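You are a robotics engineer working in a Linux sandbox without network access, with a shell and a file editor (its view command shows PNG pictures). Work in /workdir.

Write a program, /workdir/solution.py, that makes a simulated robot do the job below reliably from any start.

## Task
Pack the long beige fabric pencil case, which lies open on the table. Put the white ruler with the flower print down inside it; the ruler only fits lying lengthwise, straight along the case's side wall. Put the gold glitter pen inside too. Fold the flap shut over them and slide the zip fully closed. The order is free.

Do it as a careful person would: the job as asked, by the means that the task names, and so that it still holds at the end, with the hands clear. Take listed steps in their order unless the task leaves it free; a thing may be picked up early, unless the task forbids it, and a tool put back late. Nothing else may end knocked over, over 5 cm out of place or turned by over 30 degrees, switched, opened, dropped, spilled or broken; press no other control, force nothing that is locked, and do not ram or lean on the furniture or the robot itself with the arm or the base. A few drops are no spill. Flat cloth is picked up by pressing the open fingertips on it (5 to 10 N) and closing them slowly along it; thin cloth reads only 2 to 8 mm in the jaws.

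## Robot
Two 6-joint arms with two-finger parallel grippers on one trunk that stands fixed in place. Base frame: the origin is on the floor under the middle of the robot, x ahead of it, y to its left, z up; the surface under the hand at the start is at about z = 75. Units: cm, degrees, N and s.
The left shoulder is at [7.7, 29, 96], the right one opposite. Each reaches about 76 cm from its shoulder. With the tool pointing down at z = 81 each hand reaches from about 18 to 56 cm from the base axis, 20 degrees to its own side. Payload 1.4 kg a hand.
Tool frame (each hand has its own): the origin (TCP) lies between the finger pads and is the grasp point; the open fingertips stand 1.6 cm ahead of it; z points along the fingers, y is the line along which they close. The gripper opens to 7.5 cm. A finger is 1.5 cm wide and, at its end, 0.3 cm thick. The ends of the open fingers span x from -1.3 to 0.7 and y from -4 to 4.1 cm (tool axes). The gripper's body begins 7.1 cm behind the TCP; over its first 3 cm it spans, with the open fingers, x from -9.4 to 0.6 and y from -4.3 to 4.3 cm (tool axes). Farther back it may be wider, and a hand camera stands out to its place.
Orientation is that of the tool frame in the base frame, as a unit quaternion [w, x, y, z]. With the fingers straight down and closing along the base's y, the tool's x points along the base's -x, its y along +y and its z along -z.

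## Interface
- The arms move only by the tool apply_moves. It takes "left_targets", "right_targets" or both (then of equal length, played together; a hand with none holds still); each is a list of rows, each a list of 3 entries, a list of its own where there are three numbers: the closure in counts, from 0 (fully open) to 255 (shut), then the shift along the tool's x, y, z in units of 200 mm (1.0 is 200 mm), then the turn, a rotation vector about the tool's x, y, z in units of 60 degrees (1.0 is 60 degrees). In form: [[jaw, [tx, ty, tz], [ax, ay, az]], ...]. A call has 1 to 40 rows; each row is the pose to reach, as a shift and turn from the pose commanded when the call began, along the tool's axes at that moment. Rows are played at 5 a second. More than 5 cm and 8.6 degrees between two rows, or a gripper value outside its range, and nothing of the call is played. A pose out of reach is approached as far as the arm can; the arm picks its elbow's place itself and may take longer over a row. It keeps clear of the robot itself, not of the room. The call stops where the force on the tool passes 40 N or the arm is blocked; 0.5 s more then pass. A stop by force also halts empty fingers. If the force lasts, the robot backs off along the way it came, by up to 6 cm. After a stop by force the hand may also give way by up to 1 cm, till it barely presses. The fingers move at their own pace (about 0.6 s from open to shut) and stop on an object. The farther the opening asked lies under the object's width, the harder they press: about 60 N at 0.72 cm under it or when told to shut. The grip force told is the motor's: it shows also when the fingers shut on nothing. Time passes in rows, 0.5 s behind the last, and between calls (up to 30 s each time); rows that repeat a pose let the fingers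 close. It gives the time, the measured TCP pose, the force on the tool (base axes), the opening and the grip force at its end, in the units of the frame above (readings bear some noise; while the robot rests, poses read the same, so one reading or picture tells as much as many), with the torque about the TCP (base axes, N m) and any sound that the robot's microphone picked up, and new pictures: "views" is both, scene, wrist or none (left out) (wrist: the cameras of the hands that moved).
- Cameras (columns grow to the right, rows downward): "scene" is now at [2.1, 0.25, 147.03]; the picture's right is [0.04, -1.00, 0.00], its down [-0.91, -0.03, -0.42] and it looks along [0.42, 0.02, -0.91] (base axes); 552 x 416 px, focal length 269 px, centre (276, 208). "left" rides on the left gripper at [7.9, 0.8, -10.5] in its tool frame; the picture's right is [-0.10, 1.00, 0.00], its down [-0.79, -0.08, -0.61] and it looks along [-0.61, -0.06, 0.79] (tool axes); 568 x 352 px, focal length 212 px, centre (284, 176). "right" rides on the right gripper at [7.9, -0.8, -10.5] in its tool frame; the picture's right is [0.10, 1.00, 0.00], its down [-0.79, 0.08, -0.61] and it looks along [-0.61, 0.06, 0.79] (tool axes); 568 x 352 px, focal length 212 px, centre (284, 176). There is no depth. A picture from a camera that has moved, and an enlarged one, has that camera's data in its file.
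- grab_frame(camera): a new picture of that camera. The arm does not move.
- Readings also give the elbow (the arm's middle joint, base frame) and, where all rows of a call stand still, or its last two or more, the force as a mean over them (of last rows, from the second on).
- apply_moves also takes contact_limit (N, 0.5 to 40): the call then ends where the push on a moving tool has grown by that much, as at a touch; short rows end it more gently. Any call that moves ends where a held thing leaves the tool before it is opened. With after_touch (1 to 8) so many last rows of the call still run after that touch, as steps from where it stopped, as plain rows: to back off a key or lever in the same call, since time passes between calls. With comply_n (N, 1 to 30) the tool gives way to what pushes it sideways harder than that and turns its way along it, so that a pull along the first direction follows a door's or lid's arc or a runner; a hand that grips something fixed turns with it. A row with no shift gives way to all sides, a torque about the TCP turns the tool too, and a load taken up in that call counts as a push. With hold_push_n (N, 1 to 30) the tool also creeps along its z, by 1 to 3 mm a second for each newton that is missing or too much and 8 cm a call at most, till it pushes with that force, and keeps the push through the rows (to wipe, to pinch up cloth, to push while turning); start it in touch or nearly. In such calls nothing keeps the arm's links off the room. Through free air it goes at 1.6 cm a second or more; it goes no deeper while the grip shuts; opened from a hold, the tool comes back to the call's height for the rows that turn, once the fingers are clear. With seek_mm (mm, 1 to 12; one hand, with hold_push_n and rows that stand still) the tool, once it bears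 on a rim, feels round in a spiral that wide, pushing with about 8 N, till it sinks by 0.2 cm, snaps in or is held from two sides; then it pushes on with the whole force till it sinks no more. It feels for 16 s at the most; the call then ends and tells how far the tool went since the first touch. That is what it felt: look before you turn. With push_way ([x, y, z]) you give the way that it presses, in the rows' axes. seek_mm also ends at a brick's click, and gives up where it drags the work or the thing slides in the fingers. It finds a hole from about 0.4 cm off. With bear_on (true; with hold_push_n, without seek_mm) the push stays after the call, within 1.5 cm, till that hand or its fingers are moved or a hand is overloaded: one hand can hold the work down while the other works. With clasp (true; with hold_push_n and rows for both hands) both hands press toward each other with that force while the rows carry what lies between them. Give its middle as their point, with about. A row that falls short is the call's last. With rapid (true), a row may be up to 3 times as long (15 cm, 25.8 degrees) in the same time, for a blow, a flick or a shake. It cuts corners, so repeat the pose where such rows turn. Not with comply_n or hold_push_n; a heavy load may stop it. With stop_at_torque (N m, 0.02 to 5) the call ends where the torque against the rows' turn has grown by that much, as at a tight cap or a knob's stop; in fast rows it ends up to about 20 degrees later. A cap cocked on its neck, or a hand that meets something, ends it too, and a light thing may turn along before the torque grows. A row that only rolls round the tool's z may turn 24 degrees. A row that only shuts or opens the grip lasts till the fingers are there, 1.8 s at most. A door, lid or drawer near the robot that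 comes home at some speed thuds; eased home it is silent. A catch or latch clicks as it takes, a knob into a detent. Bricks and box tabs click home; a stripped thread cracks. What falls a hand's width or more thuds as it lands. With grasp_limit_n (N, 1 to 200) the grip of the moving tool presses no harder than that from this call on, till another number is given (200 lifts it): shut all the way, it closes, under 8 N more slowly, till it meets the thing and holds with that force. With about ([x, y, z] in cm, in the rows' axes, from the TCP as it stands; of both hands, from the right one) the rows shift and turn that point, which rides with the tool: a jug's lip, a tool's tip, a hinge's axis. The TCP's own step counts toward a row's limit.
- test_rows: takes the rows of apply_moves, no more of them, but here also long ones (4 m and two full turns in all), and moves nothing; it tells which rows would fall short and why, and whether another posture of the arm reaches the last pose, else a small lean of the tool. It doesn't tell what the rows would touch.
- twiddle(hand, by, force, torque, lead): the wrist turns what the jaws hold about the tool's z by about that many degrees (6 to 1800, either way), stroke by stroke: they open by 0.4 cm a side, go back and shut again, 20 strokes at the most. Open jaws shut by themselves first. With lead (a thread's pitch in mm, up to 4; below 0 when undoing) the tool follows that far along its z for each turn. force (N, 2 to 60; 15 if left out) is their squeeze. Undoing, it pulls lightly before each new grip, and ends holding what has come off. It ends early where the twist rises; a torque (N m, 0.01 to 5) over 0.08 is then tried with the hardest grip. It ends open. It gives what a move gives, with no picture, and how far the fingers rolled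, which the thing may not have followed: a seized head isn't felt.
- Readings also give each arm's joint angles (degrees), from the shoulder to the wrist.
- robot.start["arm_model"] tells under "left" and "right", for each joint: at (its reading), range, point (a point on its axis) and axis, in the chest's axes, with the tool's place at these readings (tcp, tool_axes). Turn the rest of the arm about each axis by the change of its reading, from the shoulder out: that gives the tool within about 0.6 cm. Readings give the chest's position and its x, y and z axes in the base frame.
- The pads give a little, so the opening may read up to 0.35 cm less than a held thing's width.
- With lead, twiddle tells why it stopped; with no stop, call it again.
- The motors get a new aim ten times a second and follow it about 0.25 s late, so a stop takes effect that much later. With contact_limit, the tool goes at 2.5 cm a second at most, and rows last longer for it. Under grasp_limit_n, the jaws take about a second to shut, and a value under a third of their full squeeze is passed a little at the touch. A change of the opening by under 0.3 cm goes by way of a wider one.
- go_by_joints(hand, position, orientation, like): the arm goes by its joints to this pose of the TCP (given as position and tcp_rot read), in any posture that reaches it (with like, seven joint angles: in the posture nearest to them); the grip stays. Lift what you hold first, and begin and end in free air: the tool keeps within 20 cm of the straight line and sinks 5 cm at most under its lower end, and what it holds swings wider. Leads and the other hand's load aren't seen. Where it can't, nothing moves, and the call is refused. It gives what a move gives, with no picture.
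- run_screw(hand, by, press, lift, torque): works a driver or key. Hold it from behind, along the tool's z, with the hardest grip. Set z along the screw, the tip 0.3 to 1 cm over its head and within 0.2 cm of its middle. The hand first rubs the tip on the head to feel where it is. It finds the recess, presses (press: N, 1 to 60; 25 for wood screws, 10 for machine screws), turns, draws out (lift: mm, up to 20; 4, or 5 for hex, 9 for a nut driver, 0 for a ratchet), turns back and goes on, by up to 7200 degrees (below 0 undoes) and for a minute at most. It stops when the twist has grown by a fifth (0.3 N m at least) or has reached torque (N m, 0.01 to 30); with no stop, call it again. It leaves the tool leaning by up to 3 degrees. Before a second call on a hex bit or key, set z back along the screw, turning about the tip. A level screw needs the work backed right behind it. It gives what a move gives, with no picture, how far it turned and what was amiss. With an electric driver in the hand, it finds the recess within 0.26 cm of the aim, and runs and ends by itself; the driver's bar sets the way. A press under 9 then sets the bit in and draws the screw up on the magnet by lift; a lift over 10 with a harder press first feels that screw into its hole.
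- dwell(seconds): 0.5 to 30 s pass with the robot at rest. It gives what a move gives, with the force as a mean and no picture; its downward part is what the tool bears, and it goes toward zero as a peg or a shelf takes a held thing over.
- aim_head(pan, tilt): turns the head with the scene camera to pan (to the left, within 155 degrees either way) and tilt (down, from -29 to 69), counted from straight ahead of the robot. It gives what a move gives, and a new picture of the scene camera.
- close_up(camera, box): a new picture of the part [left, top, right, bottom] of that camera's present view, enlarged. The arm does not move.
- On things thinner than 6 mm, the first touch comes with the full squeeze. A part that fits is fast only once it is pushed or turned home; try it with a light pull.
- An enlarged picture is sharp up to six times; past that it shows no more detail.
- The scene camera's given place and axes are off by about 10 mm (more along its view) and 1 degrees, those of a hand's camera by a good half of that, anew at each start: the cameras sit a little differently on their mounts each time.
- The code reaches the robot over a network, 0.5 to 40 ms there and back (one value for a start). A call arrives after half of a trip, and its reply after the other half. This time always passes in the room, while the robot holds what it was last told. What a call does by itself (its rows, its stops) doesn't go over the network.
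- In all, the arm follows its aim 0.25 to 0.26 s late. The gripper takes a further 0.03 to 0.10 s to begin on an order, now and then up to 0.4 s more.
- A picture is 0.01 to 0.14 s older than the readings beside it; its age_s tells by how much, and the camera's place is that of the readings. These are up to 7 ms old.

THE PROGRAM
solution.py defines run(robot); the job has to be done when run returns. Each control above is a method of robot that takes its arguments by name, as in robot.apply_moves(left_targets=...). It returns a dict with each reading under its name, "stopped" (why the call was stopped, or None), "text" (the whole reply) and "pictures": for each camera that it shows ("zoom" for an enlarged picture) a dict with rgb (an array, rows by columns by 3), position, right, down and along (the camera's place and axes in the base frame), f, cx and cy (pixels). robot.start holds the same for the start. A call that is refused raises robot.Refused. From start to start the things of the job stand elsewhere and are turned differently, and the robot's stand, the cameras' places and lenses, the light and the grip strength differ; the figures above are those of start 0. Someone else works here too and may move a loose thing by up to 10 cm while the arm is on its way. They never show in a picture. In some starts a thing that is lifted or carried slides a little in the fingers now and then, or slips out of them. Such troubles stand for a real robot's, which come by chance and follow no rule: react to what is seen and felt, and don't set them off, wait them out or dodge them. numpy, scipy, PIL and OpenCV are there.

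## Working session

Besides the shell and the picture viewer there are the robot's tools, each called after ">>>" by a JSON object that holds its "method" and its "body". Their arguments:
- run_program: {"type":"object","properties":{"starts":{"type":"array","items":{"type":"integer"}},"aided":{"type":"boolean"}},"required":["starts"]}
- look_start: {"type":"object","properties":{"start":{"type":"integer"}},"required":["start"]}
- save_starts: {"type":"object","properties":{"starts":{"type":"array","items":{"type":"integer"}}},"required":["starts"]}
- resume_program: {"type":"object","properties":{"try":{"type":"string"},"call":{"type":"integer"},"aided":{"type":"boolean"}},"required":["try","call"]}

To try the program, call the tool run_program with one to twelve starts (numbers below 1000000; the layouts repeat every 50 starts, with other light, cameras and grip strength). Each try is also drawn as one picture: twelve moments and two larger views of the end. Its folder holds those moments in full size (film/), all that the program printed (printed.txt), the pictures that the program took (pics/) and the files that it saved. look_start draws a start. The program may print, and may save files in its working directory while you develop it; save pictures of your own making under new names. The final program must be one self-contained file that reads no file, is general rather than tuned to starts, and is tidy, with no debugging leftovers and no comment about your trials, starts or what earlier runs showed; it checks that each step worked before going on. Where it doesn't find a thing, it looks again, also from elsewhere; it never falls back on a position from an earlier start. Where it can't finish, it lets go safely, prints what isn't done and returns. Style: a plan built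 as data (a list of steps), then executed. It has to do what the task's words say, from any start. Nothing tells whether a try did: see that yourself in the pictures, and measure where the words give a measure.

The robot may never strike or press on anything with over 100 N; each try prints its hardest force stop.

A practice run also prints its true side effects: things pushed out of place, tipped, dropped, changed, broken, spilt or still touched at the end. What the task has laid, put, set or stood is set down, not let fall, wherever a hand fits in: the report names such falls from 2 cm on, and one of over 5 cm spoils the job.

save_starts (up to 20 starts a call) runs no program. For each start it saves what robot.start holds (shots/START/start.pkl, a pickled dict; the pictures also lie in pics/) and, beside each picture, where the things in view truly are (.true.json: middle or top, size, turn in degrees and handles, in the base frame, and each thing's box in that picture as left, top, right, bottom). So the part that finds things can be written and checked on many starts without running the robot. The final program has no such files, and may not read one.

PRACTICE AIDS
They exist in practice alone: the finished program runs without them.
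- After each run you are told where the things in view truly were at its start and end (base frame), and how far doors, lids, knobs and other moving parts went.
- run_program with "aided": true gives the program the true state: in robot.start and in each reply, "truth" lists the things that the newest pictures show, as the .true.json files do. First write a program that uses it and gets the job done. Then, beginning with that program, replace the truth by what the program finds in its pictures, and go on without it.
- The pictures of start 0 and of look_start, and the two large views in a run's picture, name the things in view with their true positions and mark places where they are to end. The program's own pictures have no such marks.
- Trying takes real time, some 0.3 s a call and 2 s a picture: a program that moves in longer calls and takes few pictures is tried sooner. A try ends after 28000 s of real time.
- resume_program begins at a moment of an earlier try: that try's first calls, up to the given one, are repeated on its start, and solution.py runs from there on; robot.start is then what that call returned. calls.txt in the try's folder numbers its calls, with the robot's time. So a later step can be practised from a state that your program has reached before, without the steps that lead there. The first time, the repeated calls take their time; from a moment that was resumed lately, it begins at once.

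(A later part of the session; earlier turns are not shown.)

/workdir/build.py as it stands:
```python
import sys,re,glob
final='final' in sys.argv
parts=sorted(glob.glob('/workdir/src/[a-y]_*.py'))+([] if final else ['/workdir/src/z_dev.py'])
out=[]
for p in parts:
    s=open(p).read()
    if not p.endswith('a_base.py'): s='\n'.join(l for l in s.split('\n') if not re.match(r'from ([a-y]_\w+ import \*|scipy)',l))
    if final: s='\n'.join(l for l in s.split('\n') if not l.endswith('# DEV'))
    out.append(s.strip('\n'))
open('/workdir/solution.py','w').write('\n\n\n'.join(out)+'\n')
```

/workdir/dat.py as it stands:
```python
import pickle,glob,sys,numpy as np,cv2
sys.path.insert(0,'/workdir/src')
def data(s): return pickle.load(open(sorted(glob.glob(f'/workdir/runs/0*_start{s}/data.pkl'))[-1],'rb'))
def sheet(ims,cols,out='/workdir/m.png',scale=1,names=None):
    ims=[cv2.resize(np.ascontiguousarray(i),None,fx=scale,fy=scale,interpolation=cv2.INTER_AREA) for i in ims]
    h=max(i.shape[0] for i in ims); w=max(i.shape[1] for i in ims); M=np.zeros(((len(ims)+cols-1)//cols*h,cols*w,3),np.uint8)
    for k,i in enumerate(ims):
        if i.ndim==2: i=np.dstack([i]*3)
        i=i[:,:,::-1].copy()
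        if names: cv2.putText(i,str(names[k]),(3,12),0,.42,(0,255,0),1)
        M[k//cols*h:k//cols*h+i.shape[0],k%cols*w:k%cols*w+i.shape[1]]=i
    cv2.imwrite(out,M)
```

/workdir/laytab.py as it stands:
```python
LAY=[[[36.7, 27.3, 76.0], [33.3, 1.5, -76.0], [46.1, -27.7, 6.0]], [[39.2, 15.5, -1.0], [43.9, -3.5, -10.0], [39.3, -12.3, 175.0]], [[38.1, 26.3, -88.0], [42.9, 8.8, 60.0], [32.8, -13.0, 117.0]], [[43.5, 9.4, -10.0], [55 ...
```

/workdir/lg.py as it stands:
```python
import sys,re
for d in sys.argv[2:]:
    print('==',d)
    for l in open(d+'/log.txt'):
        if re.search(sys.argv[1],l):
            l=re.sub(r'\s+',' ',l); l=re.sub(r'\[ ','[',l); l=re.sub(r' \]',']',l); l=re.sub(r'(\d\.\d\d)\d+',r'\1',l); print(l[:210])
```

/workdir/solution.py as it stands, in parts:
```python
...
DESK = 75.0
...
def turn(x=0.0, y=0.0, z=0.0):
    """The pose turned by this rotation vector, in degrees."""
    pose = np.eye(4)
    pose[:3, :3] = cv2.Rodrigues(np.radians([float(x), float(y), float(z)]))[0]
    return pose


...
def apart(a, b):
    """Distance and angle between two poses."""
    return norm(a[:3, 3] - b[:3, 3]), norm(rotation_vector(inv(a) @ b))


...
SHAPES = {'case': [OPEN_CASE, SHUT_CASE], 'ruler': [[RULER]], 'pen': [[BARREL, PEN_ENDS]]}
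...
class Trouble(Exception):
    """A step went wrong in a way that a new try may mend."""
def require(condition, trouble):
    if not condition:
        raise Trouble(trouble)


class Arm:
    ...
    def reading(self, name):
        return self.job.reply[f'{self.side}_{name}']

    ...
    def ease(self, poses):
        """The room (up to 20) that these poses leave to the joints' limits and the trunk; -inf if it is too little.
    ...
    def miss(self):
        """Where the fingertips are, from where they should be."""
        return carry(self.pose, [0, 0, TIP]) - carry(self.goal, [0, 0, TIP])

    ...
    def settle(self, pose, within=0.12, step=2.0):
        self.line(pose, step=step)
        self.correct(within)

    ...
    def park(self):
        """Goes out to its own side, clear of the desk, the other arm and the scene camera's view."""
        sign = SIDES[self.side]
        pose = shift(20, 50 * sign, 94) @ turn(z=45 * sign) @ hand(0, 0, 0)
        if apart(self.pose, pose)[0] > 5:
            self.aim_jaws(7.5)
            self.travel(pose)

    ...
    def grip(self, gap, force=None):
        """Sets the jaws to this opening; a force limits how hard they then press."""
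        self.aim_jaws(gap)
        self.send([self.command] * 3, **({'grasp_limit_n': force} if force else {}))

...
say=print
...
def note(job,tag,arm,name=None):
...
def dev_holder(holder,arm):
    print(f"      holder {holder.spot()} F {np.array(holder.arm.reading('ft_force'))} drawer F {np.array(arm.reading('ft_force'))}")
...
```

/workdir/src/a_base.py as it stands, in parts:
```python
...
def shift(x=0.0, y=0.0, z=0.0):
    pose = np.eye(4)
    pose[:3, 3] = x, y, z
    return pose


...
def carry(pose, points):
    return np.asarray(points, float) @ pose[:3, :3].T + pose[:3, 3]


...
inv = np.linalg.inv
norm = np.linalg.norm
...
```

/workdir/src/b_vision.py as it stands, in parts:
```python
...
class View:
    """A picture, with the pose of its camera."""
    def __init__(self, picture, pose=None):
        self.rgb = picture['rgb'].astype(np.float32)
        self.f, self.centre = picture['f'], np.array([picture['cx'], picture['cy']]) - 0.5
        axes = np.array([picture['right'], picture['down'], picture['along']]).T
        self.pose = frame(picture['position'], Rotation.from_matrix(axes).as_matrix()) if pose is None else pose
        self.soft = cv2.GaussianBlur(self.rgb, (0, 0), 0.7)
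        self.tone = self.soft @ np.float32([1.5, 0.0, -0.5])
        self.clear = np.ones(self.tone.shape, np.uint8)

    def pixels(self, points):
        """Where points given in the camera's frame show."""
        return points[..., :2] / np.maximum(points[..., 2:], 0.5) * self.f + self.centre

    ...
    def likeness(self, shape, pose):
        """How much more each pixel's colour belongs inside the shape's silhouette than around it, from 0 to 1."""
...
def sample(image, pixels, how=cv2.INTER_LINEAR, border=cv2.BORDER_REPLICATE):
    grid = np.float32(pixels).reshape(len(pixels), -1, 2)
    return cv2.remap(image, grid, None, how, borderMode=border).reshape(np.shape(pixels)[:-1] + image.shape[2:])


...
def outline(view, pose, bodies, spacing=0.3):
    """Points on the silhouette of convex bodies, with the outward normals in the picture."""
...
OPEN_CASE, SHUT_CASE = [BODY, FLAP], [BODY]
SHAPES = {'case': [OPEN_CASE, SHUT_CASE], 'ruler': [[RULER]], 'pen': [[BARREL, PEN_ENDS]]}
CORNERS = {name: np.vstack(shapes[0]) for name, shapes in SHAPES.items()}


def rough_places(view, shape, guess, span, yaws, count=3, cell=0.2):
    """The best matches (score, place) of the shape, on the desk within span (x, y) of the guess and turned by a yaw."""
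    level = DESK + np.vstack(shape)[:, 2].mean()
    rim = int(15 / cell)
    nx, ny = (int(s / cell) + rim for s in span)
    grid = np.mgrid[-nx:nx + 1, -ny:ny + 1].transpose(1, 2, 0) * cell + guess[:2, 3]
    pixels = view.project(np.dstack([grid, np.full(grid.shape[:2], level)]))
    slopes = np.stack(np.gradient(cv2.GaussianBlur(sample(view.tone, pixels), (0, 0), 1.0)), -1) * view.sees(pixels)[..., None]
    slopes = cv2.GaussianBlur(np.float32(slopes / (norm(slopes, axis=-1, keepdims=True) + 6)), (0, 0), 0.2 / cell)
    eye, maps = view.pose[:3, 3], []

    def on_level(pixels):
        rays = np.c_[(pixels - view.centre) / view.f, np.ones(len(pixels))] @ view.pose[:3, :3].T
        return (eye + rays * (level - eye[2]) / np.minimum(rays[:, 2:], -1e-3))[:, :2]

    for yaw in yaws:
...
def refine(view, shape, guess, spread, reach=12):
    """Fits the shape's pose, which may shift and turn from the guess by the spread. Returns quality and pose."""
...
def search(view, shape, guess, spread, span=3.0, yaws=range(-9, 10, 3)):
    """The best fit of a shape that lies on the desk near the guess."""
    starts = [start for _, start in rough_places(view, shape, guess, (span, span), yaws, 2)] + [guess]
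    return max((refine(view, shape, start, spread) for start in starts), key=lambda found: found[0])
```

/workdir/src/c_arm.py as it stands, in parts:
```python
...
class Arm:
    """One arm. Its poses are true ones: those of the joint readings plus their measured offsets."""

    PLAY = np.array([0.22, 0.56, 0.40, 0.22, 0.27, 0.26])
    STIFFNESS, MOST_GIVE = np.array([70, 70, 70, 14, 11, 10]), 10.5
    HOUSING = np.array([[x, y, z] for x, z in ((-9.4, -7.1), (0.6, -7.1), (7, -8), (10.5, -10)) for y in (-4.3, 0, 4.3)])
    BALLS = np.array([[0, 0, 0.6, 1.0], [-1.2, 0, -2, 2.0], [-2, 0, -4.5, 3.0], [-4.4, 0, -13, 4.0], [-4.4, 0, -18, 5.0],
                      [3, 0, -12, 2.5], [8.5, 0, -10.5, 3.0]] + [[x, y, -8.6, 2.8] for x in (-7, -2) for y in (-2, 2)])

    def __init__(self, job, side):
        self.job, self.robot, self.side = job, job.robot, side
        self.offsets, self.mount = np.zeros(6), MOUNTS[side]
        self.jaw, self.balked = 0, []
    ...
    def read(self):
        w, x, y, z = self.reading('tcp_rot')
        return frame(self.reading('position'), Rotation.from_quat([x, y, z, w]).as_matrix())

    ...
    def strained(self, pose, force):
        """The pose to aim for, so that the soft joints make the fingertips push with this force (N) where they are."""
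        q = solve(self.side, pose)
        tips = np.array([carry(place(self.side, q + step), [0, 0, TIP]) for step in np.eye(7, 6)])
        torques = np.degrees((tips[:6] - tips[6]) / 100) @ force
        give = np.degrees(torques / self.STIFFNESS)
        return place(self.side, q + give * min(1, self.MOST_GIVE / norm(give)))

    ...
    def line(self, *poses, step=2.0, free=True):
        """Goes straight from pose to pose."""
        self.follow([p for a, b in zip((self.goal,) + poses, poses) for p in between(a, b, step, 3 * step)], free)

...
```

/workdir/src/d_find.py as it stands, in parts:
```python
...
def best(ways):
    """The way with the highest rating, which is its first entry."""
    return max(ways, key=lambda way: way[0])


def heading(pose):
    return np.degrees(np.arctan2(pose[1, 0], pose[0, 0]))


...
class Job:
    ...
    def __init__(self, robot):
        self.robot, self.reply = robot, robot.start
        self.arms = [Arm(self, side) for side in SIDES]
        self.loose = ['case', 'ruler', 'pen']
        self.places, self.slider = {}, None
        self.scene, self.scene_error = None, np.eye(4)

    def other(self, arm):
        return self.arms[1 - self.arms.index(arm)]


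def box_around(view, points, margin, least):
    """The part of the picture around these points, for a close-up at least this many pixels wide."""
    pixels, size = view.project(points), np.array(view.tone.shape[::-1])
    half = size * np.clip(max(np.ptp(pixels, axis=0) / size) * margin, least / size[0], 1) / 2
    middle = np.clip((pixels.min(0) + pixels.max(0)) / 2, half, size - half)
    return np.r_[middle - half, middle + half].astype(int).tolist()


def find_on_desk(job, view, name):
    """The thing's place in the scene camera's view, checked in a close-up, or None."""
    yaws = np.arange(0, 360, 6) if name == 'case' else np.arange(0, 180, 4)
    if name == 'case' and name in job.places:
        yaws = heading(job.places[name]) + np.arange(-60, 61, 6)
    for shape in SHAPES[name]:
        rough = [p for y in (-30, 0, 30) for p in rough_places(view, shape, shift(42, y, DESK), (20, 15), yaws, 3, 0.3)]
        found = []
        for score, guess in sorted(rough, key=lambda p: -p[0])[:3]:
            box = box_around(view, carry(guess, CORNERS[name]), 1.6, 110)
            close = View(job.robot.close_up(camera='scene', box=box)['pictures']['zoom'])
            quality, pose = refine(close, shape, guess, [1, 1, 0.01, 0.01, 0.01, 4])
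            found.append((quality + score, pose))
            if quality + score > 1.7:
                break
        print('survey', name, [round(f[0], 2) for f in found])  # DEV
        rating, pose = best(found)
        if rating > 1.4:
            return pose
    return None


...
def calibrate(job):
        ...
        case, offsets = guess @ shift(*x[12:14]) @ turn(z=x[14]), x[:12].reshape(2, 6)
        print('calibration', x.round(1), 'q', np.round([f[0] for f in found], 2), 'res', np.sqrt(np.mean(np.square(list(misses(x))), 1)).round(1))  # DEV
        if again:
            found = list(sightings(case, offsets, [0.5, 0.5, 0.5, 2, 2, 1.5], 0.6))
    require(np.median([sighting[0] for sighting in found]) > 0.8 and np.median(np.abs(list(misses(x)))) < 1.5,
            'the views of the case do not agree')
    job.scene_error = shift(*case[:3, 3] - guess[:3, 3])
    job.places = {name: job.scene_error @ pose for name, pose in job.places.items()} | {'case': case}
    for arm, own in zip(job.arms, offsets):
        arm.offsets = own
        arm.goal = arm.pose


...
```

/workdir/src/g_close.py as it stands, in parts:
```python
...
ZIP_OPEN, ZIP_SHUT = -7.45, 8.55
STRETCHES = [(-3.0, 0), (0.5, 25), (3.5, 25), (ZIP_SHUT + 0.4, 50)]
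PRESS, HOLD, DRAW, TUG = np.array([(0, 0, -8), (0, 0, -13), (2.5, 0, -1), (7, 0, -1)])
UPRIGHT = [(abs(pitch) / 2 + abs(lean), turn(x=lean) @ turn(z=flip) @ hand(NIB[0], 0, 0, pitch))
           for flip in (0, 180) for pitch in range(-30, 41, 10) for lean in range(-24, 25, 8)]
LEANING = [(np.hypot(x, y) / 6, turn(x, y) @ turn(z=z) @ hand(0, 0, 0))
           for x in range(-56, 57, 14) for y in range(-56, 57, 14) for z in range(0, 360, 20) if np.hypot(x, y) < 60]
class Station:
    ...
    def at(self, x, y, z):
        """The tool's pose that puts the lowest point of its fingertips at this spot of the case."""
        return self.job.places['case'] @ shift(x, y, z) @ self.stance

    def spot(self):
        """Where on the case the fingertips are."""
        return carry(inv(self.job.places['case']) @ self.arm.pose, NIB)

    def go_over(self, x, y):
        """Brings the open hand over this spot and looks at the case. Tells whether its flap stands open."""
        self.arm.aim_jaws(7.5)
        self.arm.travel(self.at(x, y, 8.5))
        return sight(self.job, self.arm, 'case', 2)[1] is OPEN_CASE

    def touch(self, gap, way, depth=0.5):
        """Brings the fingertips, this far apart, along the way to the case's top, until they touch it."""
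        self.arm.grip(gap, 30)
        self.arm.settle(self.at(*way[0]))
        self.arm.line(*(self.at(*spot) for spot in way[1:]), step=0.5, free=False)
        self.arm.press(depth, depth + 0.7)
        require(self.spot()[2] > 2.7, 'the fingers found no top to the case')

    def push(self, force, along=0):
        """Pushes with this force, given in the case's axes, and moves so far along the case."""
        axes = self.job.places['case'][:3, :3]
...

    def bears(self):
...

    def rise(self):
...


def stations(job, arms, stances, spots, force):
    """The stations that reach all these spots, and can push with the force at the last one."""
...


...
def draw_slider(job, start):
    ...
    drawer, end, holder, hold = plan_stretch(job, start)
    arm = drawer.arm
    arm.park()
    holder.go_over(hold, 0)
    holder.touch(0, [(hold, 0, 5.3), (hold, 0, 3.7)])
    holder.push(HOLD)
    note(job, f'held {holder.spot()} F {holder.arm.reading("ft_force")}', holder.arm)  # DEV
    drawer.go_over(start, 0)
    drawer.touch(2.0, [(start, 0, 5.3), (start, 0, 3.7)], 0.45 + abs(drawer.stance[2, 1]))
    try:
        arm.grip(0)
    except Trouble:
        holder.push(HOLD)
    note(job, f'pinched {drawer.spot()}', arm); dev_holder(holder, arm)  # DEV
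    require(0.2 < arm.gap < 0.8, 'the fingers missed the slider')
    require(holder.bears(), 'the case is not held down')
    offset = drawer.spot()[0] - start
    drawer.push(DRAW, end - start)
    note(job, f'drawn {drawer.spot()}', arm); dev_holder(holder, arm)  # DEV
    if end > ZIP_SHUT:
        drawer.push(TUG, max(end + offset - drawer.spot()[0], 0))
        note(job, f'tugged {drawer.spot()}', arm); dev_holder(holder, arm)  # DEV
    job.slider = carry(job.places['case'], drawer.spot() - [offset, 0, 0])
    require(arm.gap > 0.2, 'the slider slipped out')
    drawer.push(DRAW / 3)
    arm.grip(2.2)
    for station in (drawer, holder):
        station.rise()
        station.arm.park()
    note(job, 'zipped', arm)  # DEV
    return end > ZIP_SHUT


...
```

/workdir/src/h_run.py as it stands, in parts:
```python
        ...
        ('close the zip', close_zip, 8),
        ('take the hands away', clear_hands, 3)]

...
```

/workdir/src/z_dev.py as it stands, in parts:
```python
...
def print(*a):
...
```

```bash
cd /workdir; python - <<'E'
def sub(f,a,b):
    s=open(f).read(); assert a in s,(f,a); open(f,'w').write(s.replace(a,b,1))
c='src/c_arm.py'
sub(c,"np.array([70, 70, 70, 14, 11, 10]), 10.5","np.array([70, 70, 70, 11.5, 10.5, 10]), 9.5")
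sub(c,"self.MOST_GIVE / norm(give)","self.MOST_GIVE / abs(give).max()")
g='src/g_close.py'
sub(g,"LEANING = [(np.hypot(x, y) / 6,","LEANING = [((x * x + y * y) / 200,")
sub(g,"(0, 0, -13), (2.5, 0, -1), (7, 0, -1)","(0, 0, -13), (2.5, 0, 0), (6, 0, 0)")
E
cat runs/029_start182/pics/004_scene.json; ls runs/029_start182/pics | head -20 | tr '\n' ' '; ls shots/32 shots/32/pics; head -c 600 laytab.py
```

```text
{"position": [2.54, -0.0, 147.38], "right": [0.0, -1.0, 0.0], "down": [-0.8835, 0.0, -0.4684], "along": [0.4684, 0.0, -0.8835], "f": 276.7, "cx": 276.0, "cy": 208.0, "age_s": 0.039}000_left.json 000_left.png 000_right.json 000_right.png 000_scene.json 000_scene.png 004_scene.json 004_scene.png 005_zoom.json 005_zoom.png 006_zoom.json 006_zoom.png 007_zoom.json 007_zoom.png 008_zoom.json 008_zoom.png 009_zoom.json 009_zoom.png 010_zoom.json 010_zoom.png shots/32:
pics
start.pkl

shots/32/pics:
000_left.json
000_left.png
000_left.true.json
000_right.json
000_right.png
000_right.true.json
000_scene.json
000_scene.png
000_scene.true.json
LAY=[[[36.7, 27.3, 76.0], [33.3, 1.5, -76.0], [46.1, -27.7, 6.0]], [[39.2, 15.5, -1.0], [43.9, -3.5, -10.0], [39.3, -12.3, 175.0]], [[38.1, 26.3, -88.0], [42.9, 8.8, 60.0], [32.8, -13.0, 117.0]], [[43.5, 9.4, -10.0], [55.0, -5.0, -90.0], [47.1, -6.2, 67.0]], [[29.7, 19.5, 169.0], [41.5, -11.4, 45.0], [35.9, -28.4, 124.0]], [[32.7, 14.5, 235.0], [46.3, -1.4, 157.0], [31.0, -15.2, 76.0]], [[28.5, 6.6, -79.0], [38.9, -4.9, -94.0], [46.1, -28.1, -150.0]], [[46.8, 15.3, 28.0], [38.5, -12.4, -150.0], [43.4, -26.0, -173.0]], [[47.4, 17.9, -8.0], [33.4, -10.2, -98.0], [32.3, -27.9, -99.0]], [[43.4, -2
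```

```bash
cd /workdir; cat > t23.py <<'E'
from dat import *
from b_vision import *
from laytab import LAY
import json,re
def load(f):
    j=json.load(open(f[:-3]+'json')); j['rgb']=cv2.imread(f)[:,:,::-1]; return j
seen={}
for f in sorted(glob.glob('/workdir/runs/*/pics/004_scene.png')):
    s=int(re.search(r'start(\d+)',f).group(1))
    if int(f[14:17])>=18 and int(f[14:17]) not in (27,30): seen[s]=f
items=[(s,f) for s,f in seen.items()]
W=[(1.5,0,-.5),(2.5,0,-2.2),(3,0,-3),(2,0,-1.5)]
print(len(items))
for s,f in items:
    v=View(load(f)); x,y,w=LAY[s%50][1]; o=[]
    for wt in W:
        v.tone=v.soft@np.float32(wt)
        c=sorted([p for yy in (-30,0,30) for p in rough_places(v,OPEN_CASE,shift(42,yy,75),(20,15),np.arange(0,360,12)+w%12,3,.3)],key=lambda p:-p[0])
        good=[norm(p[:2,3]-[x,y])<3.5 and abs(p[0,0]*np.cos(np.radians(w))+p[1,0]*np.sin(np.radians(w)))>.97 for _,p in c]
        o.append(f"{max([a for (a,_),g in zip(c,good) if g]+[0]):.2f}/{max(a for (a,_),g in zip(c,good) if not g):.2f}")
    print(s,' '.join(o),end=' | ',flush=True)
E
time python t23.py
```

```text
26
100 0.81/0.50 0.76/0.45 0.70/0.51 0.77/0.48 | 101 0.84/0.57 0.81/0.49 0.79/0.51 0.82/0.50 | 102 0.81/0.56 0.76/0.57 0.75/0.61 0.77/0.52 | 103 0.78/0.60 0.76/0.60 0.73/0.60 0.76/0.59 | 104 0.69/0.59 0.77/0.51 0.77/0.53 0.74/0.49 | 105 0.72/0.53 0.70/0.58 0.71/0.61 0.71/0.53 | 106 0.82/0.58 0.79/0.49 0.78/0.53 0.79/0.60 | 107 0.80/0.59 0.80/0.58 0.80/0.59 0.79/0.56 | 108 0.81/0.48 0.76/0.51 0.71/0.54 0.77/0.49 | 109 0.64/0.50 0.74/0.56 0.70/0.61 0.72/0.50 | 110 0.77/0.56 0.79/0.53 0.80/0.55 0.77/0.51 | 112 0.82/0.59 0.82/0.62 0.82/0.64 0.81/0.60 | 111 0.69/0.51 0.68/0.55 0.68/0.59 0.68/0.48 | 113 0.83/0.52 0.77/0.51 0.70/0.55 0.79/0.50 | 114 0.80/0.50 0.77/0.49 0.74/0.54 0.77/0.47 | 127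 0.60/0.55 0.56/0.65 0.52/0.69 0.56/0.59 | 131 0.83/0.49 0.77/0.46 0.69/0.49 0.79/0.47 | 141 0.74/0.43 0.72/0.49 0.71/0.52 0.72/0.44 | 152 0.80/0.52 0.78/0.48 0.78/0.52 0.78/0.50 | 153 0.74/0.58 0.71/0.56 0.70/0.59 0.71/0.57 | 159 0.63/0.50 0.76/0.57 0.75/0.60 0.73/0.53 | 136 0.64/0.47 0.78/0.48 0.80/0.52 0.75/0.46 | 142 0.79/0.55 0.80/0.48 0.81/0.51 0.79/0.51 | 160 0.76/0.58 0.69/0.50 0.62/0.54 0.71/0.51 | 170 0.59/0.52 0.70/0.60 0.71/0.63 0.66/0.54 | 182 0.65/0.49 0.76/0.49 0.79/0.51 0.71/0.47 | 
real	0m36.971s
user	0m36.573s
sys	0m0.264s
```

```bash
cd /workdir; cat > t24.py <<'E'
from dat import *
from b_vision import *
import json
def load(f):
    j=json.load(open(f[:-3]+'json')); j['rgb']=cv2.imread(f)[:,:,::-1]; return j
def draw(view,shape,pose,col=(0,255,0),im=None):
    rel=inv(view.pose)@pose; P,n=outline(view,rel,shape,.4); u=view.pixels(carry(rel,P)); im=view.rgb.astype(np.uint8).copy() if im is None else im
    for p,k in zip(u,n): cv2.line(im,tuple((p*16).astype(int)),tuple(((p+k*2.5)*16).astype(int)),col,1,cv2.LINE_AA,4)
    return im
if __name__=='__main__':
    d='/workdir/runs/029_start182/pics/'; v=View(load(d+'004_scene.png'))
    c=sorted([p for yy in (-30,0,30) for p in rough_places(v,OPEN_CASE,shift(42,yy,75),(20,15),np.arange(0,360,6),3,.3)],key=lambda p:-p[0])[:3]
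    ims=[]
    for k,(s,g) in enumerate(c):
        z=View(load(d+f'00{5+k}_zoom.png')); q,p=refine(z,OPEN_CASE,g,[1,1,.01,.01,.01,4]); print(s,g[:2,3],np.degrees(np.arctan2(g[1,0],g[0,0])),q,p[:2,3])
        ims.append(draw(z,OPEN_CASE,p,im=draw(z,OPEN_CASE,g,(255,0,0)))[60:340])
        if k==0: ims.append((z.likeness(OPEN_CASE,inv(z.pose)@g)*255).astype(np.uint8)[60:340])
    sheet(ims,2)
E
python t24.py
```

```text
0.6456885933876038 [50.1  0.6] -102.00000000000003 0.36854422092437744 [51.30665732  0.60756631]
0.516541063785553 [ 54.6 -37.5] -90.00000000000001 0.4758033752441406 [ 55.42563212 -37.66015017]
0.5099940896034241 [54.3 -0.3] -102.00000000000003 0.4689911901950836 [54.79091189 -0.51774014]
```

View /workdir/m.png

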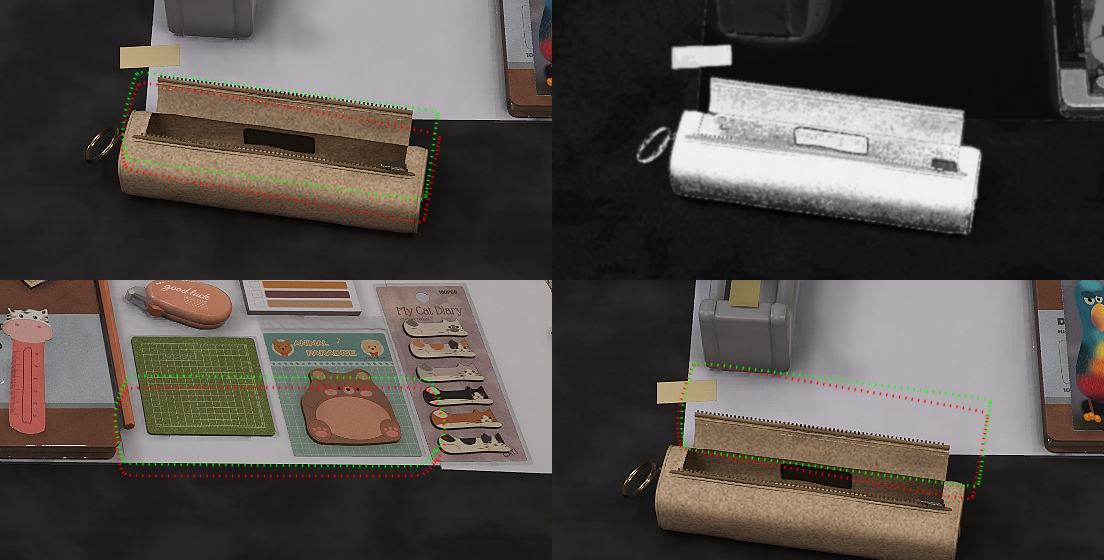

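```bash
cd /workdir; python - <<'E'
def sub(f,a,b):
    s=open(f).read(); assert a in s,(f,a); open(f,'w').write(s.replace(a,b,1))
def block(f,a,b,new):
    s=open(f).read(); i=s.index(a); j=s.index(b,i) if b else len(s); open(f,'w').write(s[:i]+new+s[j:])
d='src/d_find.py'
block(d,"    yaws = np.arange(0, 360, 6) if","    for shape in SHAPES[name]:",'''    yaws, flips = (np.arange(0, 360, 6), (0, 180)) if name == 'case' else (np.arange(0, 180, 4), (0,))
    if name == 'case' and name in job.places:
        yaws, flips = heading(job.places[name]) + np.arange(-60, 61, 6), (0,)
''')
sub(d,"sorted(rough, key=lambda p: -p[0])[:3]:","sorted(rough, key=lambda p: -p[0])[:4]:")
sub(d,"""            quality, pose = refine(close, shape, guess, [1, 1, 0.01, 0.01, 0.01, 4])
""","""            quality, pose = best(search(close, shape, guess @ turn(z=flip), [1, 1, 0.01, 0.01, 0.01, 4], 2) for flip in flips)
""")
sub(d,"self.places, self.slider = {}, None","self.places, self.home, self.slider = {}, None, None")
sub(d,"""    for arm, own in zip(job.arms, offsets):""","""    job.home = case
    for arm, own in zip(job.arms, offsets):""")
g='src/g_close.py'
block(g,"    drawer.touch(2.0,","    for station in (drawer, holder):",'''    drawer.touch(2.0, [(start, 0, 5.3), (start, 0, 3.7)], 0.45 + abs(drawer.stance[2, 1]))
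    z0 = drawer.spot()[2]  # DEV
    arm.settle(shift(z=arm.miss()[2] + 0.2) @ arm.goal, 0.07)
    try:
        arm.grip(0)
    except Trouble:
        holder.push(HOLD)
    note(job, f'pinched {drawer.spot()} from {z0:.2f}', arm); dev_holder(holder, arm)  # DEV
    require(0.2 < arm.gap < 0.8, 'the fingers missed the slider')
    offset = drawer.spot()[0] - start
    stages = [(DRAW, x) for x in np.linspace(start, end, int((end - start) / 3) + 2)[1:]]
    for force, x in stages + [(TUG, end)] * (end > ZIP_SHUT):
        require(holder.bears(), 'the case is not held down')
        drawer.push(force, np.clip(x + offset - drawer.spot()[0], 0, 3.5))
        note(job, f'drawn {x:.1f} {drawer.spot()} F {arm.reading("ft_force")}', arm)  # DEV
        job.slider = carry(job.places['case'], drawer.spot() - [offset, 0, 0])
        require(arm.gap > 0.2, 'the slider slipped out')
    dev_holder(holder, arm)  # DEV
    drawer.push(DRAW / 3)
    arm.grip(2.2)
''')
s=open(g).read()+'''

def put_back(job):
    """Looks whether the work has pushed the case away from its place, and if so lifts it back there."""
    for _ in range(3):
        distance, angle = apart(job.places['case'], job.home)
        if distance < 3 and angle < 15:
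            return
        found = stations(job, job.arms, [(cost, stance) for cost, stance in UPRIGHT if abs(stance[2, 1]) < 0.2],
                         [(0, 0, 8.5), (0, 0, 1.0)], PRESS / 8)
        require(found, 'the case is out of reach')
        station = max(found, key=lambda station: station.rating + station.arm.ease([job.home @ shift(z=2) @ station.stance]))
        arm, home = station.arm, job.home @ shift(z=1) @ station.stance
        job.other(arm).park()
        station.go_over(0, 0)
        arm.settle(station.at(0, 0, 5.5))
        arm.line(station.at(0, 0, 1), step=1.0)
        arm.grip(0, 10)
        require(arm.gap > 4, 'the fingers missed the case')
        arm.line(station.at(0, 0, 2), shift(z=1) @ home, shift(z=-0.3) @ home, step=1.0, free=False)
        arm.grip(7.5)
        station.rise()
        job.places['case'] = job.home
        station.go_over(0, 0)
    raise Trouble('the case is out of its place')
'''
open(g,'w').write(s)
sub('src/h_run.py',"""        ('take the hands away',""","""        ('leave the case in its place', put_back, 3),
        ('take the hands away',""")
E
python build.py; python - <<'E'
exec(open('/workdir/solution.py').read())
from t24 import load
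d='/workdir/runs/029_start182/pics/'; v=View(load(d+'004_scene.png'))
c=sorted([p for yy in (-30,0,30) for p in rough_places(v,OPEN_CASE,shift(42,yy,75),(20,15),np.arange(0,360,6),3,.3)],key=lambda p:-p[0])[:3]
for k,(s,g) in enumerate(c):
    z=View(load(d+f'00{5+k}_zoom.png')); q,p=best(search(z,OPEN_CASE,g@turn(z=f),[1,1,.01,.01,.01,4],2) for f in (0,180)); say(s,q,p[:2,3],heading(p))
E
python lg.py 'drawn|pinched|slider|pressed|let go' runs/029_start111 | cut -c1-190 | head -14
```

```text
0.6456885933876038 0.5125315189361572 [50.01  0.95] 80.84590132767379
0.516541063785553 0.5941070318222046 [ 55.54 -37.76] 89.2825117777834
0.5099940896034241 0.4689911901950836 [54.79 -0.52] -98.96107794032933
== runs/029_start111
 [124s] let go r gap 7.47 miss [-0.11 0.08 -0.03] | ruler in case [0.07 -1.2 1.7] z[0.3 3.1] yaw 0 tilt 118 | case [0.22 0.35 -0.08] -2 t0 flap 110.0 
 [180s] let go r gap 7.52 miss [0.03 0.02 -0.28] | pen in case [0.85 1.05 0.8] z[0. 1.6] yaw 1 tilt 135 | case [-0.19 0.12 0.03] 5 t0 flap 110.0 
 [211s] pressed [0.11 -0.67 3.13] F [-4.6, -1.9, 10.5] r gap 0.00 miss [0. 0. 0.] | case [-0.86 0.79 -0.55] 0 t0 flap -0.0 zip 16.0 
 slider -7.15 true -7.45 sign 0.10 4.43 
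 [258s] pinched [-7.29 -0.08 3.89] r gap 0.49 miss [0.12 0.05 0.58] | case [-0.07 0.7 -0.04] 1 t0 flap -0.0 zip 16.0 
 [262s] drawn [-2.55 0.26 4.1] r gap 0.49 miss [0. 0. 0.] | case [0.12 1. 0.16] -0 t1 flap -0.0 zip 11.87 
 slider -2.90 true -2.99 sign 0.27 11.84 
 [314s] pinched [-3.19 0.09 4.27] l gap 0.51 miss [0.18 -0.02 0.85] | case [-0.3 0.35 0.1] -0 t0 flap 2.5 zip 11.58 
 [320s] drawn [8.59 0.35 4.42] l gap 0.51 miss [0. 0. 0.] | case [-0.2 0.36 0.1] 1 t0 flap 2.4 zip 0.08 
 slider 8.25 true 8.49 sign 0.11 6.62 
 slider 8.25 true 8.49 sign 0.13 7.89 
 [432s] pinched [8.11 0.33 3.96] r gap 0.49 miss [0.06 -0.33 0.49] | case [-0.18 0.72 0.21] -0 t0 flap -0.0 zip 0.1 
 [433s] drawn [8.4 0.17 4.] r gap 0.49 miss [0. 0. 0.] | case [-0.18 0.72 0.21] -0 t0 flap -0.0 zip -0.0 
```

```bash
cd /workdir; cat > t25.py <<'E'
from t24 import *
d='/workdir/runs/029_start182/pics/'; v=View(load(d+'004_scene.png'))
s,g=sorted([p for yy in (-30,0,30) for p in rough_places(v,OPEN_CASE,shift(42,yy,75),(20,15),np.arange(0,360,6),3,.3)],key=lambda p:-p[0])[0]
z=View(load(d+'005_zoom.png')); ims=[]; print(z.f,v.f,z.centre)
for sp in ([1,1,.01,.01,.01,4],[2,2,2,.01,.01,4]):
    q,p=search(z,OPEN_CASE,g@turn(z=180),sp,2); print(q,p[:3,3]); ims.append(cv2.resize(draw(z,OPEN_CASE,p)[110:320,80:470],None,fx=1.5,fy=1.5))
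sheet(ims,2)
E
python t25.py
```

```text
1387.0 276.7 [290.5 360.4]
0.5125315189361572 [50.01080929  0.95011419 74.99943693]
0.517859160900116 [50.60249406  0.91677383 74.11812489]
```

View /workdir/m.png

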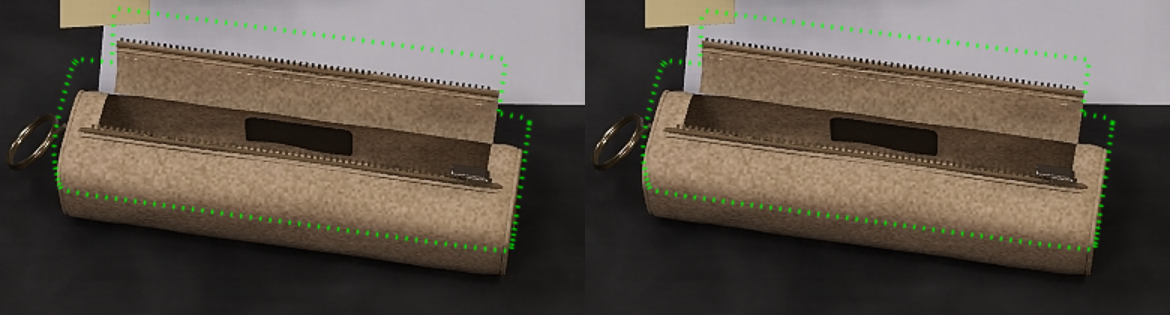

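```bash
cd /workdir; python - <<'E'
def sub(f,a,b):
    s=open(f).read(); assert a in s,(f,a); open(f,'w').write(s.replace(a,b,1))
b='src/b_vision.py'
sub(b,"""        self.tone = self.soft @ np.float32([1.5, 0.0, -0.5])
        self.clear = np.ones(self.tone.shape, np.uint8)
""","""        self.clear = np.ones(self.rgb.shape[:2], np.uint8)
""")
sub(b,"""def rough_places(view, shape, guess, span, yaws, count=3, cell=0.2):
    \"\"\"The best matches (score, place) of the shape, on the desk within span (x, y) of the guess and turned by a yaw.\"\"\"
""","""def rough_places(view, tone, shape, guess, span, yaws, count, cell=0.2):
    \"\"\"The best matches (score, place) of the shape, on the desk within span (x, y) of the guess and turned by a yaw.

    A match has more of the tone (weights for red, green and blue) inside its outline than outside.
    \"\"\"
""")
sub(b,"sample(view.tone, pixels), (0, 0), 1.0))","sample(view.soft, pixels) @ tone, (0, 0), 1.0))")
sub(b,"""CORNERS = {name""","""BRIGHT, WARM = np.float32([(1.5, 0, -0.5), (2.8, 0, -2.7)])
CORNERS = {name""")
sub(b,"""    starts = [start for _, start in rough_places(view, shape, guess, (span, span), yaws, 2)] + [guess]
""","""    starts = [guess] + [start for tone, count in ((BRIGHT, 2), (WARM, 1))
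                        for _, start in rough_places(view, tone, shape, guess, (span, span), yaws, count)]
""")
d='src/d_find.py'
sub(d,"view.tone.shape","view.clear.shape")
sub(d,"""    for shape in SHAPES[name]:
        rough = [p for y in (-30, 0, 30) for p in rough_places(view, shape, shift(42, y, DESK), (20, 15), yaws, 3, 0.3)]
""","""    for tone, shape in itertools.product((BRIGHT, WARM), SHAPES[name]):
        rough = [p for y in (-30, 0, 30) for p in rough_places(view, tone, shape, shift(42, y, DESK), (20, 15), yaws, 3, 0.3)]
""")
sub(d,"[:4]:","[:3]:")
E
grep -n "\.tone" src/*.py; python build.py; python - <<'E'
exec(open('/workdir/solution.py').read())
from t24 import load
d='/workdir/runs/029_start182/pics/'; v=View(load(d+'004_scene.png'))
c=sorted([p for yy in (-30,0,30) for p in rough_places(v,BRIGHT,OPEN_CASE,shift(42,yy,75),(20,15),np.arange(0,360,6),3,.3)],key=lambda p:-p[0])[:3]
for k,(s,g) in enumerate(c):
    z=View(load(d+f'00{5+k}_zoom.png')); q,p=best(search(z,OPEN_CASE,g@turn(z=f),[1,1,.01,.01,.01,4],2) for f in (0,180)); say(s,q,p[:2,3],heading(p))
E
python lg.py 'survey' runs/029_* runs/028_* | sort | uniq -c | sort -k3,3 -k4,4 | awk '{$1="";print}' | grep -v == | tr '\n' ';' | sed 's/survey //g'
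```

```text
0.6456886529922485 0.8347080945968628 [48.69  0.86] 80.76826206620783
0.5165411233901978 0.6670221090316772 [ 55.6  -35.54] 89.21158971360592
0.5099940299987793 0.4689911901950836 [54.79 -0.52] -98.96107794032933
 case [0.78, 1.08, 0.75]; case [1.0, 1.07, 0.89]; case [1.01, 0.99, 0.98]; case [1.06, 1.03, 0.89]; case [1.06, 1.06, 0.9]; case [1.07, 0.99, 0.9]; case [1.08, 1.03, 1.33]; case [1.08, 1.08, 0.94]; case [1.08, 1.1, 0.76]; case [1.09, 0.99, 0.94]; case [1.09, 1.09, 0.96]; case [1.1, 1.01, 0.98]; case [1.1, 1.04, 0.96]; case [1.1, 1.04, 0.97]; case [1.1, 1.09, 0.72]; case [1.1, 1.09, 0.95]; case [1.11, 1.04, 0.97]; case [1.11, 1.11, 0.9]; case [1.11, 1.12, 0.89]; case [1.13, 0.79, 0.89]; case [1.13, 0.92, 0.89]; case [1.13, 0.92, 0.9]; case [1.13, 0.93, 0.88]; case [1.13, 1.04, 0.96]; case [1.14, 1.04, 1.32]; case [1.14, 0.93, 0.89]; case [1.14, 0.93, 1.07]; case [1.15, 0.87, 0.74]; case [1.59, 1.57, 1.54]; case [1.61, 1.35, 1.2]; case [1.62, 1.2, 1.05]; case [1.62, 1.26, 1.44]; case [1.63, 1.61, 1.19]; case [1.64, 1.19, 1.17]; case [1.66, 1.09, 1.17]; case [1.66, 1.45, 1.45]; case [1.67, 1.62, 1.1]; case [1.69, 1.27, 1.61]; case [1.71]; case [1.72]; case [1.74]; case [1.76]; case [1.77]; case [1.78]; case [1.79]; case [1.7]; case [1.83]; case [1.84]; case [1.8]; pen [1.53, 1.41, 1.47]; pen [1.55, 1.51, 1.28]; pen [1.56, 1.42, 1.5]; pen [1.56, 1.49, 1.26]; pen [1.56, 1.53, 1.28]; pen [1.56, 1.48, 1.21]; pen [1.57, 1.48, 1.26]; pen [1.57, 1.5, 1.25]; pen [1.57, 1.52, 1.33]; pen [1.57, 1.52, 1.36]; pen [1.57, 1.53, 1.41]; pen [1.61, 1.56, 1.28]; pen [1.61, 1.58, 1.43]; pen [1.61, 1.58, 1.44]; pen [1.62, 1.56, 1.26]; pen [1.63, 1.57, 1.28]; pen [1.63, 1.58, 1.56]; pen [1.63, 1.6, 1.48]; pen [1.63, 1.6, 1.51]; pen [1.63, 1.6, 1.55]; pen [1.63, 1.62, 1.52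]; pen [1.64, 1.43, 1.34]; pen [1.64, 1.47, 1.37]; pen [1.65, 1.6, 1.46]; pen [1.65, 1.61, 1.52]; pen [1.66, 1.59, 1.35]; pen [1.66, 1.62, 1.46]; pen [1.67, 1.48, 1.33]; pen [1.67, 1.61, 1.46]; ruler [1.73]; ruler [1.75]; ruler [1.77]; ruler [1.82]; ruler [1.84]; ruler [1.85]; ruler [1.86];
```

```bash
cd /workdir; for f in $(grep -lE 'Trying to put' runs/0*/log.txt); do echo "== $f"; grep -B2 -A2 -E 'Trying to put' $f | grep -v 'survey\|sight' | sed -E 's/ +/ /g; s/the commanded pose is now the measured one//; s/\| case.*//' | cut -c1-150 | head -8; done 2>/dev/null | tail -75
```

```text
== runs/029_start106/log.txt
 [91s] gripped l gap 3.01 miss [-0.49 0.08 0.65] | ruler in case [-10.6 -11.77 0.1 ] z[0. 0.2] yaw 15 tilt 0 err(tool) [ 0.14 -0.29 -0.16] 
 >> stopped in row 6 (left hand): the held thing left the tool;  []
Trying to put the ruler into the case: the left arm stopped short: stopped in row 6 (left hand): the held thing left the tool; 
 ruler at [28.1 6.4 75.1] in case [-10.52 -11.56 0.1 ] z[0. 0.2] yaw 16 tilt 0
 pen at [ 46.1 -28.1 75.6] in case [22.64 8.8 0.6 ] z[0. 1.3] yaw -56 tilt 0
== runs/029_start111/log.txt
 [141s] gripped r gap 1.00 miss [-0.04 0.22 0.69] | pen in case [ 8.9 16.4 0.6] z[0. 1.3] yaw 36 tilt 0 err(tool) [ 0.82 -0.18 -0.44] 
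 [144s] lifted r gap 0.00 miss [ 0.14 -0.05 0.11] | pen in case [10.32 17.81 0.6 ] z[0. 1.2] yaw 37 tilt 0 err(tool) [ 4.04 -0.15 6.28] 
Trying to put the pen into the case: the pen slipped out
 pen at [ 37.6 -28.2 75.6] in case [10.32 17.81 0.6 ] z[0. 1.2] yaw 37 tilt 0
 >> stopped in row 1 (right hand): the held thing left the tool;  []
== runs/029_start160/log.txt
 [143s] gripped r gap 1.00 miss [-0.05 -0.11 0.62] | pen in case [17.07 9.58 0.6 ] z[0. 1.2] yaw -60 tilt 0 err(tool) [-2.66 2.15 -0.45] 
 >> stopped in row 6 (right hand): the held thing left the tool;  []
Trying to put the pen into the case: the right arm stopped short: stopped in row 6 (right hand): the held thing left the tool; 
 pen at [ 30. -26.1 75.6] in case [16.62 9.61 0.6 ] z[0. 1.2] yaw -59 tilt 0
== runs/029_start170/log.txt
 [120s] gripped r gap 3.02 miss [ 0.04 -0.09 0.68] | ruler in case [-5.66 16.05 0.1 ] z[0. 0.2] yaw 48 tilt 0 err(tool) [-0.62 -0.63 -0.42] 
 >> stopped in row 7 (right hand): the held thing left the tool;  []
Trying to put the ruler into the case: the right arm stopped short: stopped in row 7 (right hand): the held thing left the tool; 
 ruler at [38.4 -0.7 75.1] in case [-5.67 16.19 0.1 ] z[0. 0.2] yaw 48 tilt 0
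 pen at [ 42.3 -17.8 75.6] in case [-21.13 24.47 0.6 ] z[0. 1.2] yaw 37 tilt 0
```

```bash
cd /workdir; for f in $(grep -lE 'left the tool|slipped' runs/0{18,19,20,21,22,23,24}*/{log,printed}.txt 2>/dev/null); do echo "== $f"; grep -B1 -E 'left the tool|slipped' $f | sed -E 's/ +/ /g; s/the commanded pose is now the measured one//; s/\| case.*//' | cut -c1-130 | head -4; done 2>/dev/null | head -70
```

```text
== runs/020_start103/log.txt
meeting 20 [42. 0. 89.] [-45. 0. 0.]
 >> stopped in row 4 (left hand): the held thing left the tool;  []
TROUBLE pack_ruler the left arm stopped short: stopped in row 4 (left hand): the held thing left the tool; 
== runs/020_start106/log.txt
meeting 20 [42. 0. 89.] [-45. 0. 0.]
 >> stopped in row 16 (left hand): the held thing left the tool;  []
TROUBLE pack_ruler the left arm stopped short: stopped in row 16 (left hand): the held thing left the tool; 
== runs/020_start110/log.txt
 [96s] met l gap 3.03 miss [-0.04 0.02 -0. ] | ruler in case [-8.67 -7.08 14.6 ] z[13.2 15.9] yaw -27 tilt 45 err(tool) [-1.11 0.4
 >> stopped in row 3 (left hand): the held thing left the tool;  []
== runs/020_start111/log.txt
 [82s] gripped l gap 3.00 miss [-0.15 0.22 0.66] | ruler in case [ 6.22 -17.04 0.1 ] z[0. 0.2] yaw 40 tilt 0 err(tool) [ 0.21 -0.3
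 >> stopped in row 5 (left hand): the held thing left the tool;  []
TROUBLE pack_ruler the left arm stopped short: stopped in row 5 (left hand): the held thing left the tool; 
== runs/020_start103/printed.txt
TROUBLE pack_ruler the left arm stopped short: stopped in row 4 (left hand): the held thing left the tool; 
== runs/020_start106/printed.txt
TROUBLE pack_ruler the left arm stopped short: stopped in row 16 (left hand): the held thing left the tool; 
== runs/020_start111/printed.txt
TROUBLE pack_ruler the left arm stopped short: stopped in row 5 (left hand): the held thing left the tool; 
== runs/021_start103/log.txt
 [139s] lifted l gap 3.03 miss [-0.09 0.07 -0.38] | ruler in case [-14.5 -12.1 9.6] z[9.4 9.7] yaw 79 tilt 0 err(tool) [-0.87 -0.1
 >> stopped in row 4 (left hand): the held thing left the tool;  []
TROUBLE the left arm stopped short: stopped in row 4 (left hand): the held thing left the tool; 
--
== runs/021_start106/log.txt
 [167s] lifted l gap 3.03 miss [ 0.09 -0.05 0.04] | ruler in case [-10.54 -11.26 10.1 ] z[ 9.9 10.2] yaw 14 tilt 1 err(tool) [ 0.2
 >> stopped in row 5 (left hand): the held thing left the tool;  []
TROUBLE the left arm stopped short: stopped in row 5 (left hand): the held thing left the tool; 
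--
== runs/023_start104/log.txt
 sight case r q 0.99 change [ 0.02 0.11 -0.06] [ 0.04 -0.11 0.07] err [-1.35 0.5 -0.04]
 >> stopped in row 3 (right hand): the held thing left the tool;  []
TROUBLE (0.65, 2.0, 60) the right arm stopped short: stopped in row 3 (right hand): the held thing left the tool; 
== runs/024_start102/log.txt
 [100s] met l gap 3.04 miss [-0.14 0.05 0.05] | ruler in case [10.51 12.19 9. ] z[ 8. 10.] yaw -40 tilt 33 err(tool) [-0.68 -0.49 
 >> stopped in row 2 (left hand): the held thing left the tool;  []
== runs/024_start103/log.txt
 [212s] pull left 11.85 dragged 3.20 spot [-3.48 0.52 4.36] r gap 0.33 miss [0.95 1.23 1.42] 
 >> stopped in row 1 (right hand): the held thing left the tool;  []
Trying to close the zip: the right arm stopped short: stopped in row 1 (right hand): the held thing left the tool; 
== runs/024_start104/log.txt
 [96s] met l gap 2.99 miss [-0.19 0.17 -0.2 ] | ruler in case [16.4 24.18 8.8 ] z[ 7.5 10.1] yaw -25 tilt 45 err(tool) [ 1.02 -0.7
 >> stopped in row 3 (left hand): the held thing left the tool;  []
--
 pinch 0.6 top 3.89 rise 0.08 gap 0.44
== runs/024_start103/printed.txt
[110|214] close_zip: the right arm stopped short: stopped in row 1 (right hand): the held thing left the tool; the comman
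== runs/024_start104/printed.txt
[109|255] close_zip: the right arm stopped short: stopped in row 3 (right hand): the held thing left the tool; the comman
[258|311] close_zip: the right arm stopped short: stopped in row 2 (right hand): the held thing left the tool; the comman
[314|372] close_zip: the right arm stopped short: stopped in row 7 (right hand): the held thing left the tool; the comman
[374|401] close_zip: the right arm stopped short: stopped in row 2 (right hand): the held thing left the tool; the comman
```

```bash
cd /workdir; python lg.py '\] (over|let go)|load ' runs/029_start1{42,36,03,06,11,60,70} | sed -E 's/\| case.*//; s/gap [0-9.]+ miss \[[^]]*\] \| //; s/ in case//; s/\[[0-9]+s\]//; s/ err.*//' | cut -c1-110 | paste -sd' ' | sed 's/== /\n/g'
```

```text
runs/029_start142  load l q 0.73 change [-0.13 0. 0.01] [-0. 0.14 -0.09]  load r q 0.94 change [-0.07 -0.05 0.2] [0.03 -0.07 0.15]   over r ruler [-0.73 -2.47 9.1] z[6.4 11.7] yaw 27 tilt 107   let go r ruler [-0.19 -0.38 0.4] z[0.3 0.5] yaw 0 tilt 180    over r pen [1.07 -1.02 7.3] z[5.1 9.5] yaw 0 tilt 14   let go r pen [1.29 -1.05 1.1] z[0.5 1.7] yaw 0 tilt 0  
runs/029_start136  load l q 0.93 change [0.02 0.01 0.03] [-0. 0.21 -0.06]  load r q 0.98 change [-0.08 -0.08 -0.14] [-0.02 0.31 -0.24]   over r ruler [-0.4 -1.92 8.3] z[5.4 11.1] yaw 44 tilt 100   let go r ruler [0.33 -0.26 0.4] z[0.3 0.5] yaw 0 tilt 180    over l pen [0.89 -2.31 6.9] z[4.9 8.9] yaw -3 tilt 23   let go l pen [0.88 -0.6 1.1] z[0.5 1.7] yaw -1 tilt 0  
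runs/029_start103  load l q 0.83 change [0. 0. 0.01] [-0. 0.09 -0.04]  load r q 0.87 change [-0.01 -0.14 0.07] [0.09 -0.37 -0.06]   over r ruler [-0.6 -2.7 8.5] z[6.5 10.5] yaw 10 tilt 109   let go r ruler [0.51 -0.38 0.4] z[0.3 0.5] yaw 0 tilt 180    over r pen [-0.82 -2.33 6.3] z[4.3 8.4] yaw -4 tilt 23   let go r pen [-0.88 -0.35 1.1] z[0.5 1.7] yaw 0 tilt 0  
runs/029_start106  load l q 0.79 change [0.07 0.01 0.04] [-0. 0.12 -0.16]  load r q 0.85 change [-0.31 0.12 0.02] [-0.01 -0.12 0.19]   over r ruler [-0.42 -2.54 8.] z[5.4 10.7] yaw 24 tilt 110   let go r ruler [0.28 -1.18 1.7] z[0.3 3.] yaw 0 tilt 123    over r pen [0.56 -2.27 6.9] z[4.8 9.] yaw -3 tilt 24   let go r pen [0.83 1.06 0.8] z[0.3 1.4] yaw -1 tilt 90  
runs/029_start111  load l q 0.77 change [-0.1 0.01 0.02] [0. 0.07 -0.36]  load r q 0.93 change [-0.02 -0.03 -0.17] [0.04 0.3 -0.27]   over r ruler [-0.4 -2.86 8.] z[5.8 10.1] yaw 16 tilt 109   let go r ruler [0.07 -1.2 1.7] z[0.3 3.1] yaw 0 tilt 118    over r pen [0.76 -0.4 6.3] z[3.9 8.8] yaw 3 tilt 18   let go r pen [0.85 1.05 0.8] z[0. 1.6] yaw 1 tilt 135  
runs/029_start160  load l q 0.94 change [-0. -0. -0.] [-0. 1.34 -0.03]  load r q 0.98 change [0.05 -0.23 -0.52] [-0.02 0.46 -1.42]   over r ruler [-1.14 -2.59 8.7] z[5.8 11.7] yaw 44 tilt 101   let go r ruler [-0.62 -1.61 1.8] z[0.3 3.3] yaw 0 tilt 108    over r pen [-0.41 -2.44 6.8] z[4.8 8.7] yaw -3 tilt 23   let go r pen [-0.26 -0.43 0.9] z[0.3 1.5] yaw 0 tilt 0  
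runs/029_start170  load r q 0.99 change [-0.02 0.01 0.13] [-0. -0.28 0.03]  load l q 1.00 change [-0.09 -0.03 -0.12] [0.02 0.14 -0.36]   over l ruler [-0.21 -0.09 8.1] z[5.2 11.] yaw -45 tilt 100   let go l ruler [0.04 0.5 0.4] z[0.3 0.5] yaw 0 tilt 180    over l pen [0.51 -1.53 6.4] z[4.3 8.5] yaw -2 tilt 15   let go l pen [0.76 0.39 1.] z[0.5 1.6] yaw -2 tilt 90 
```

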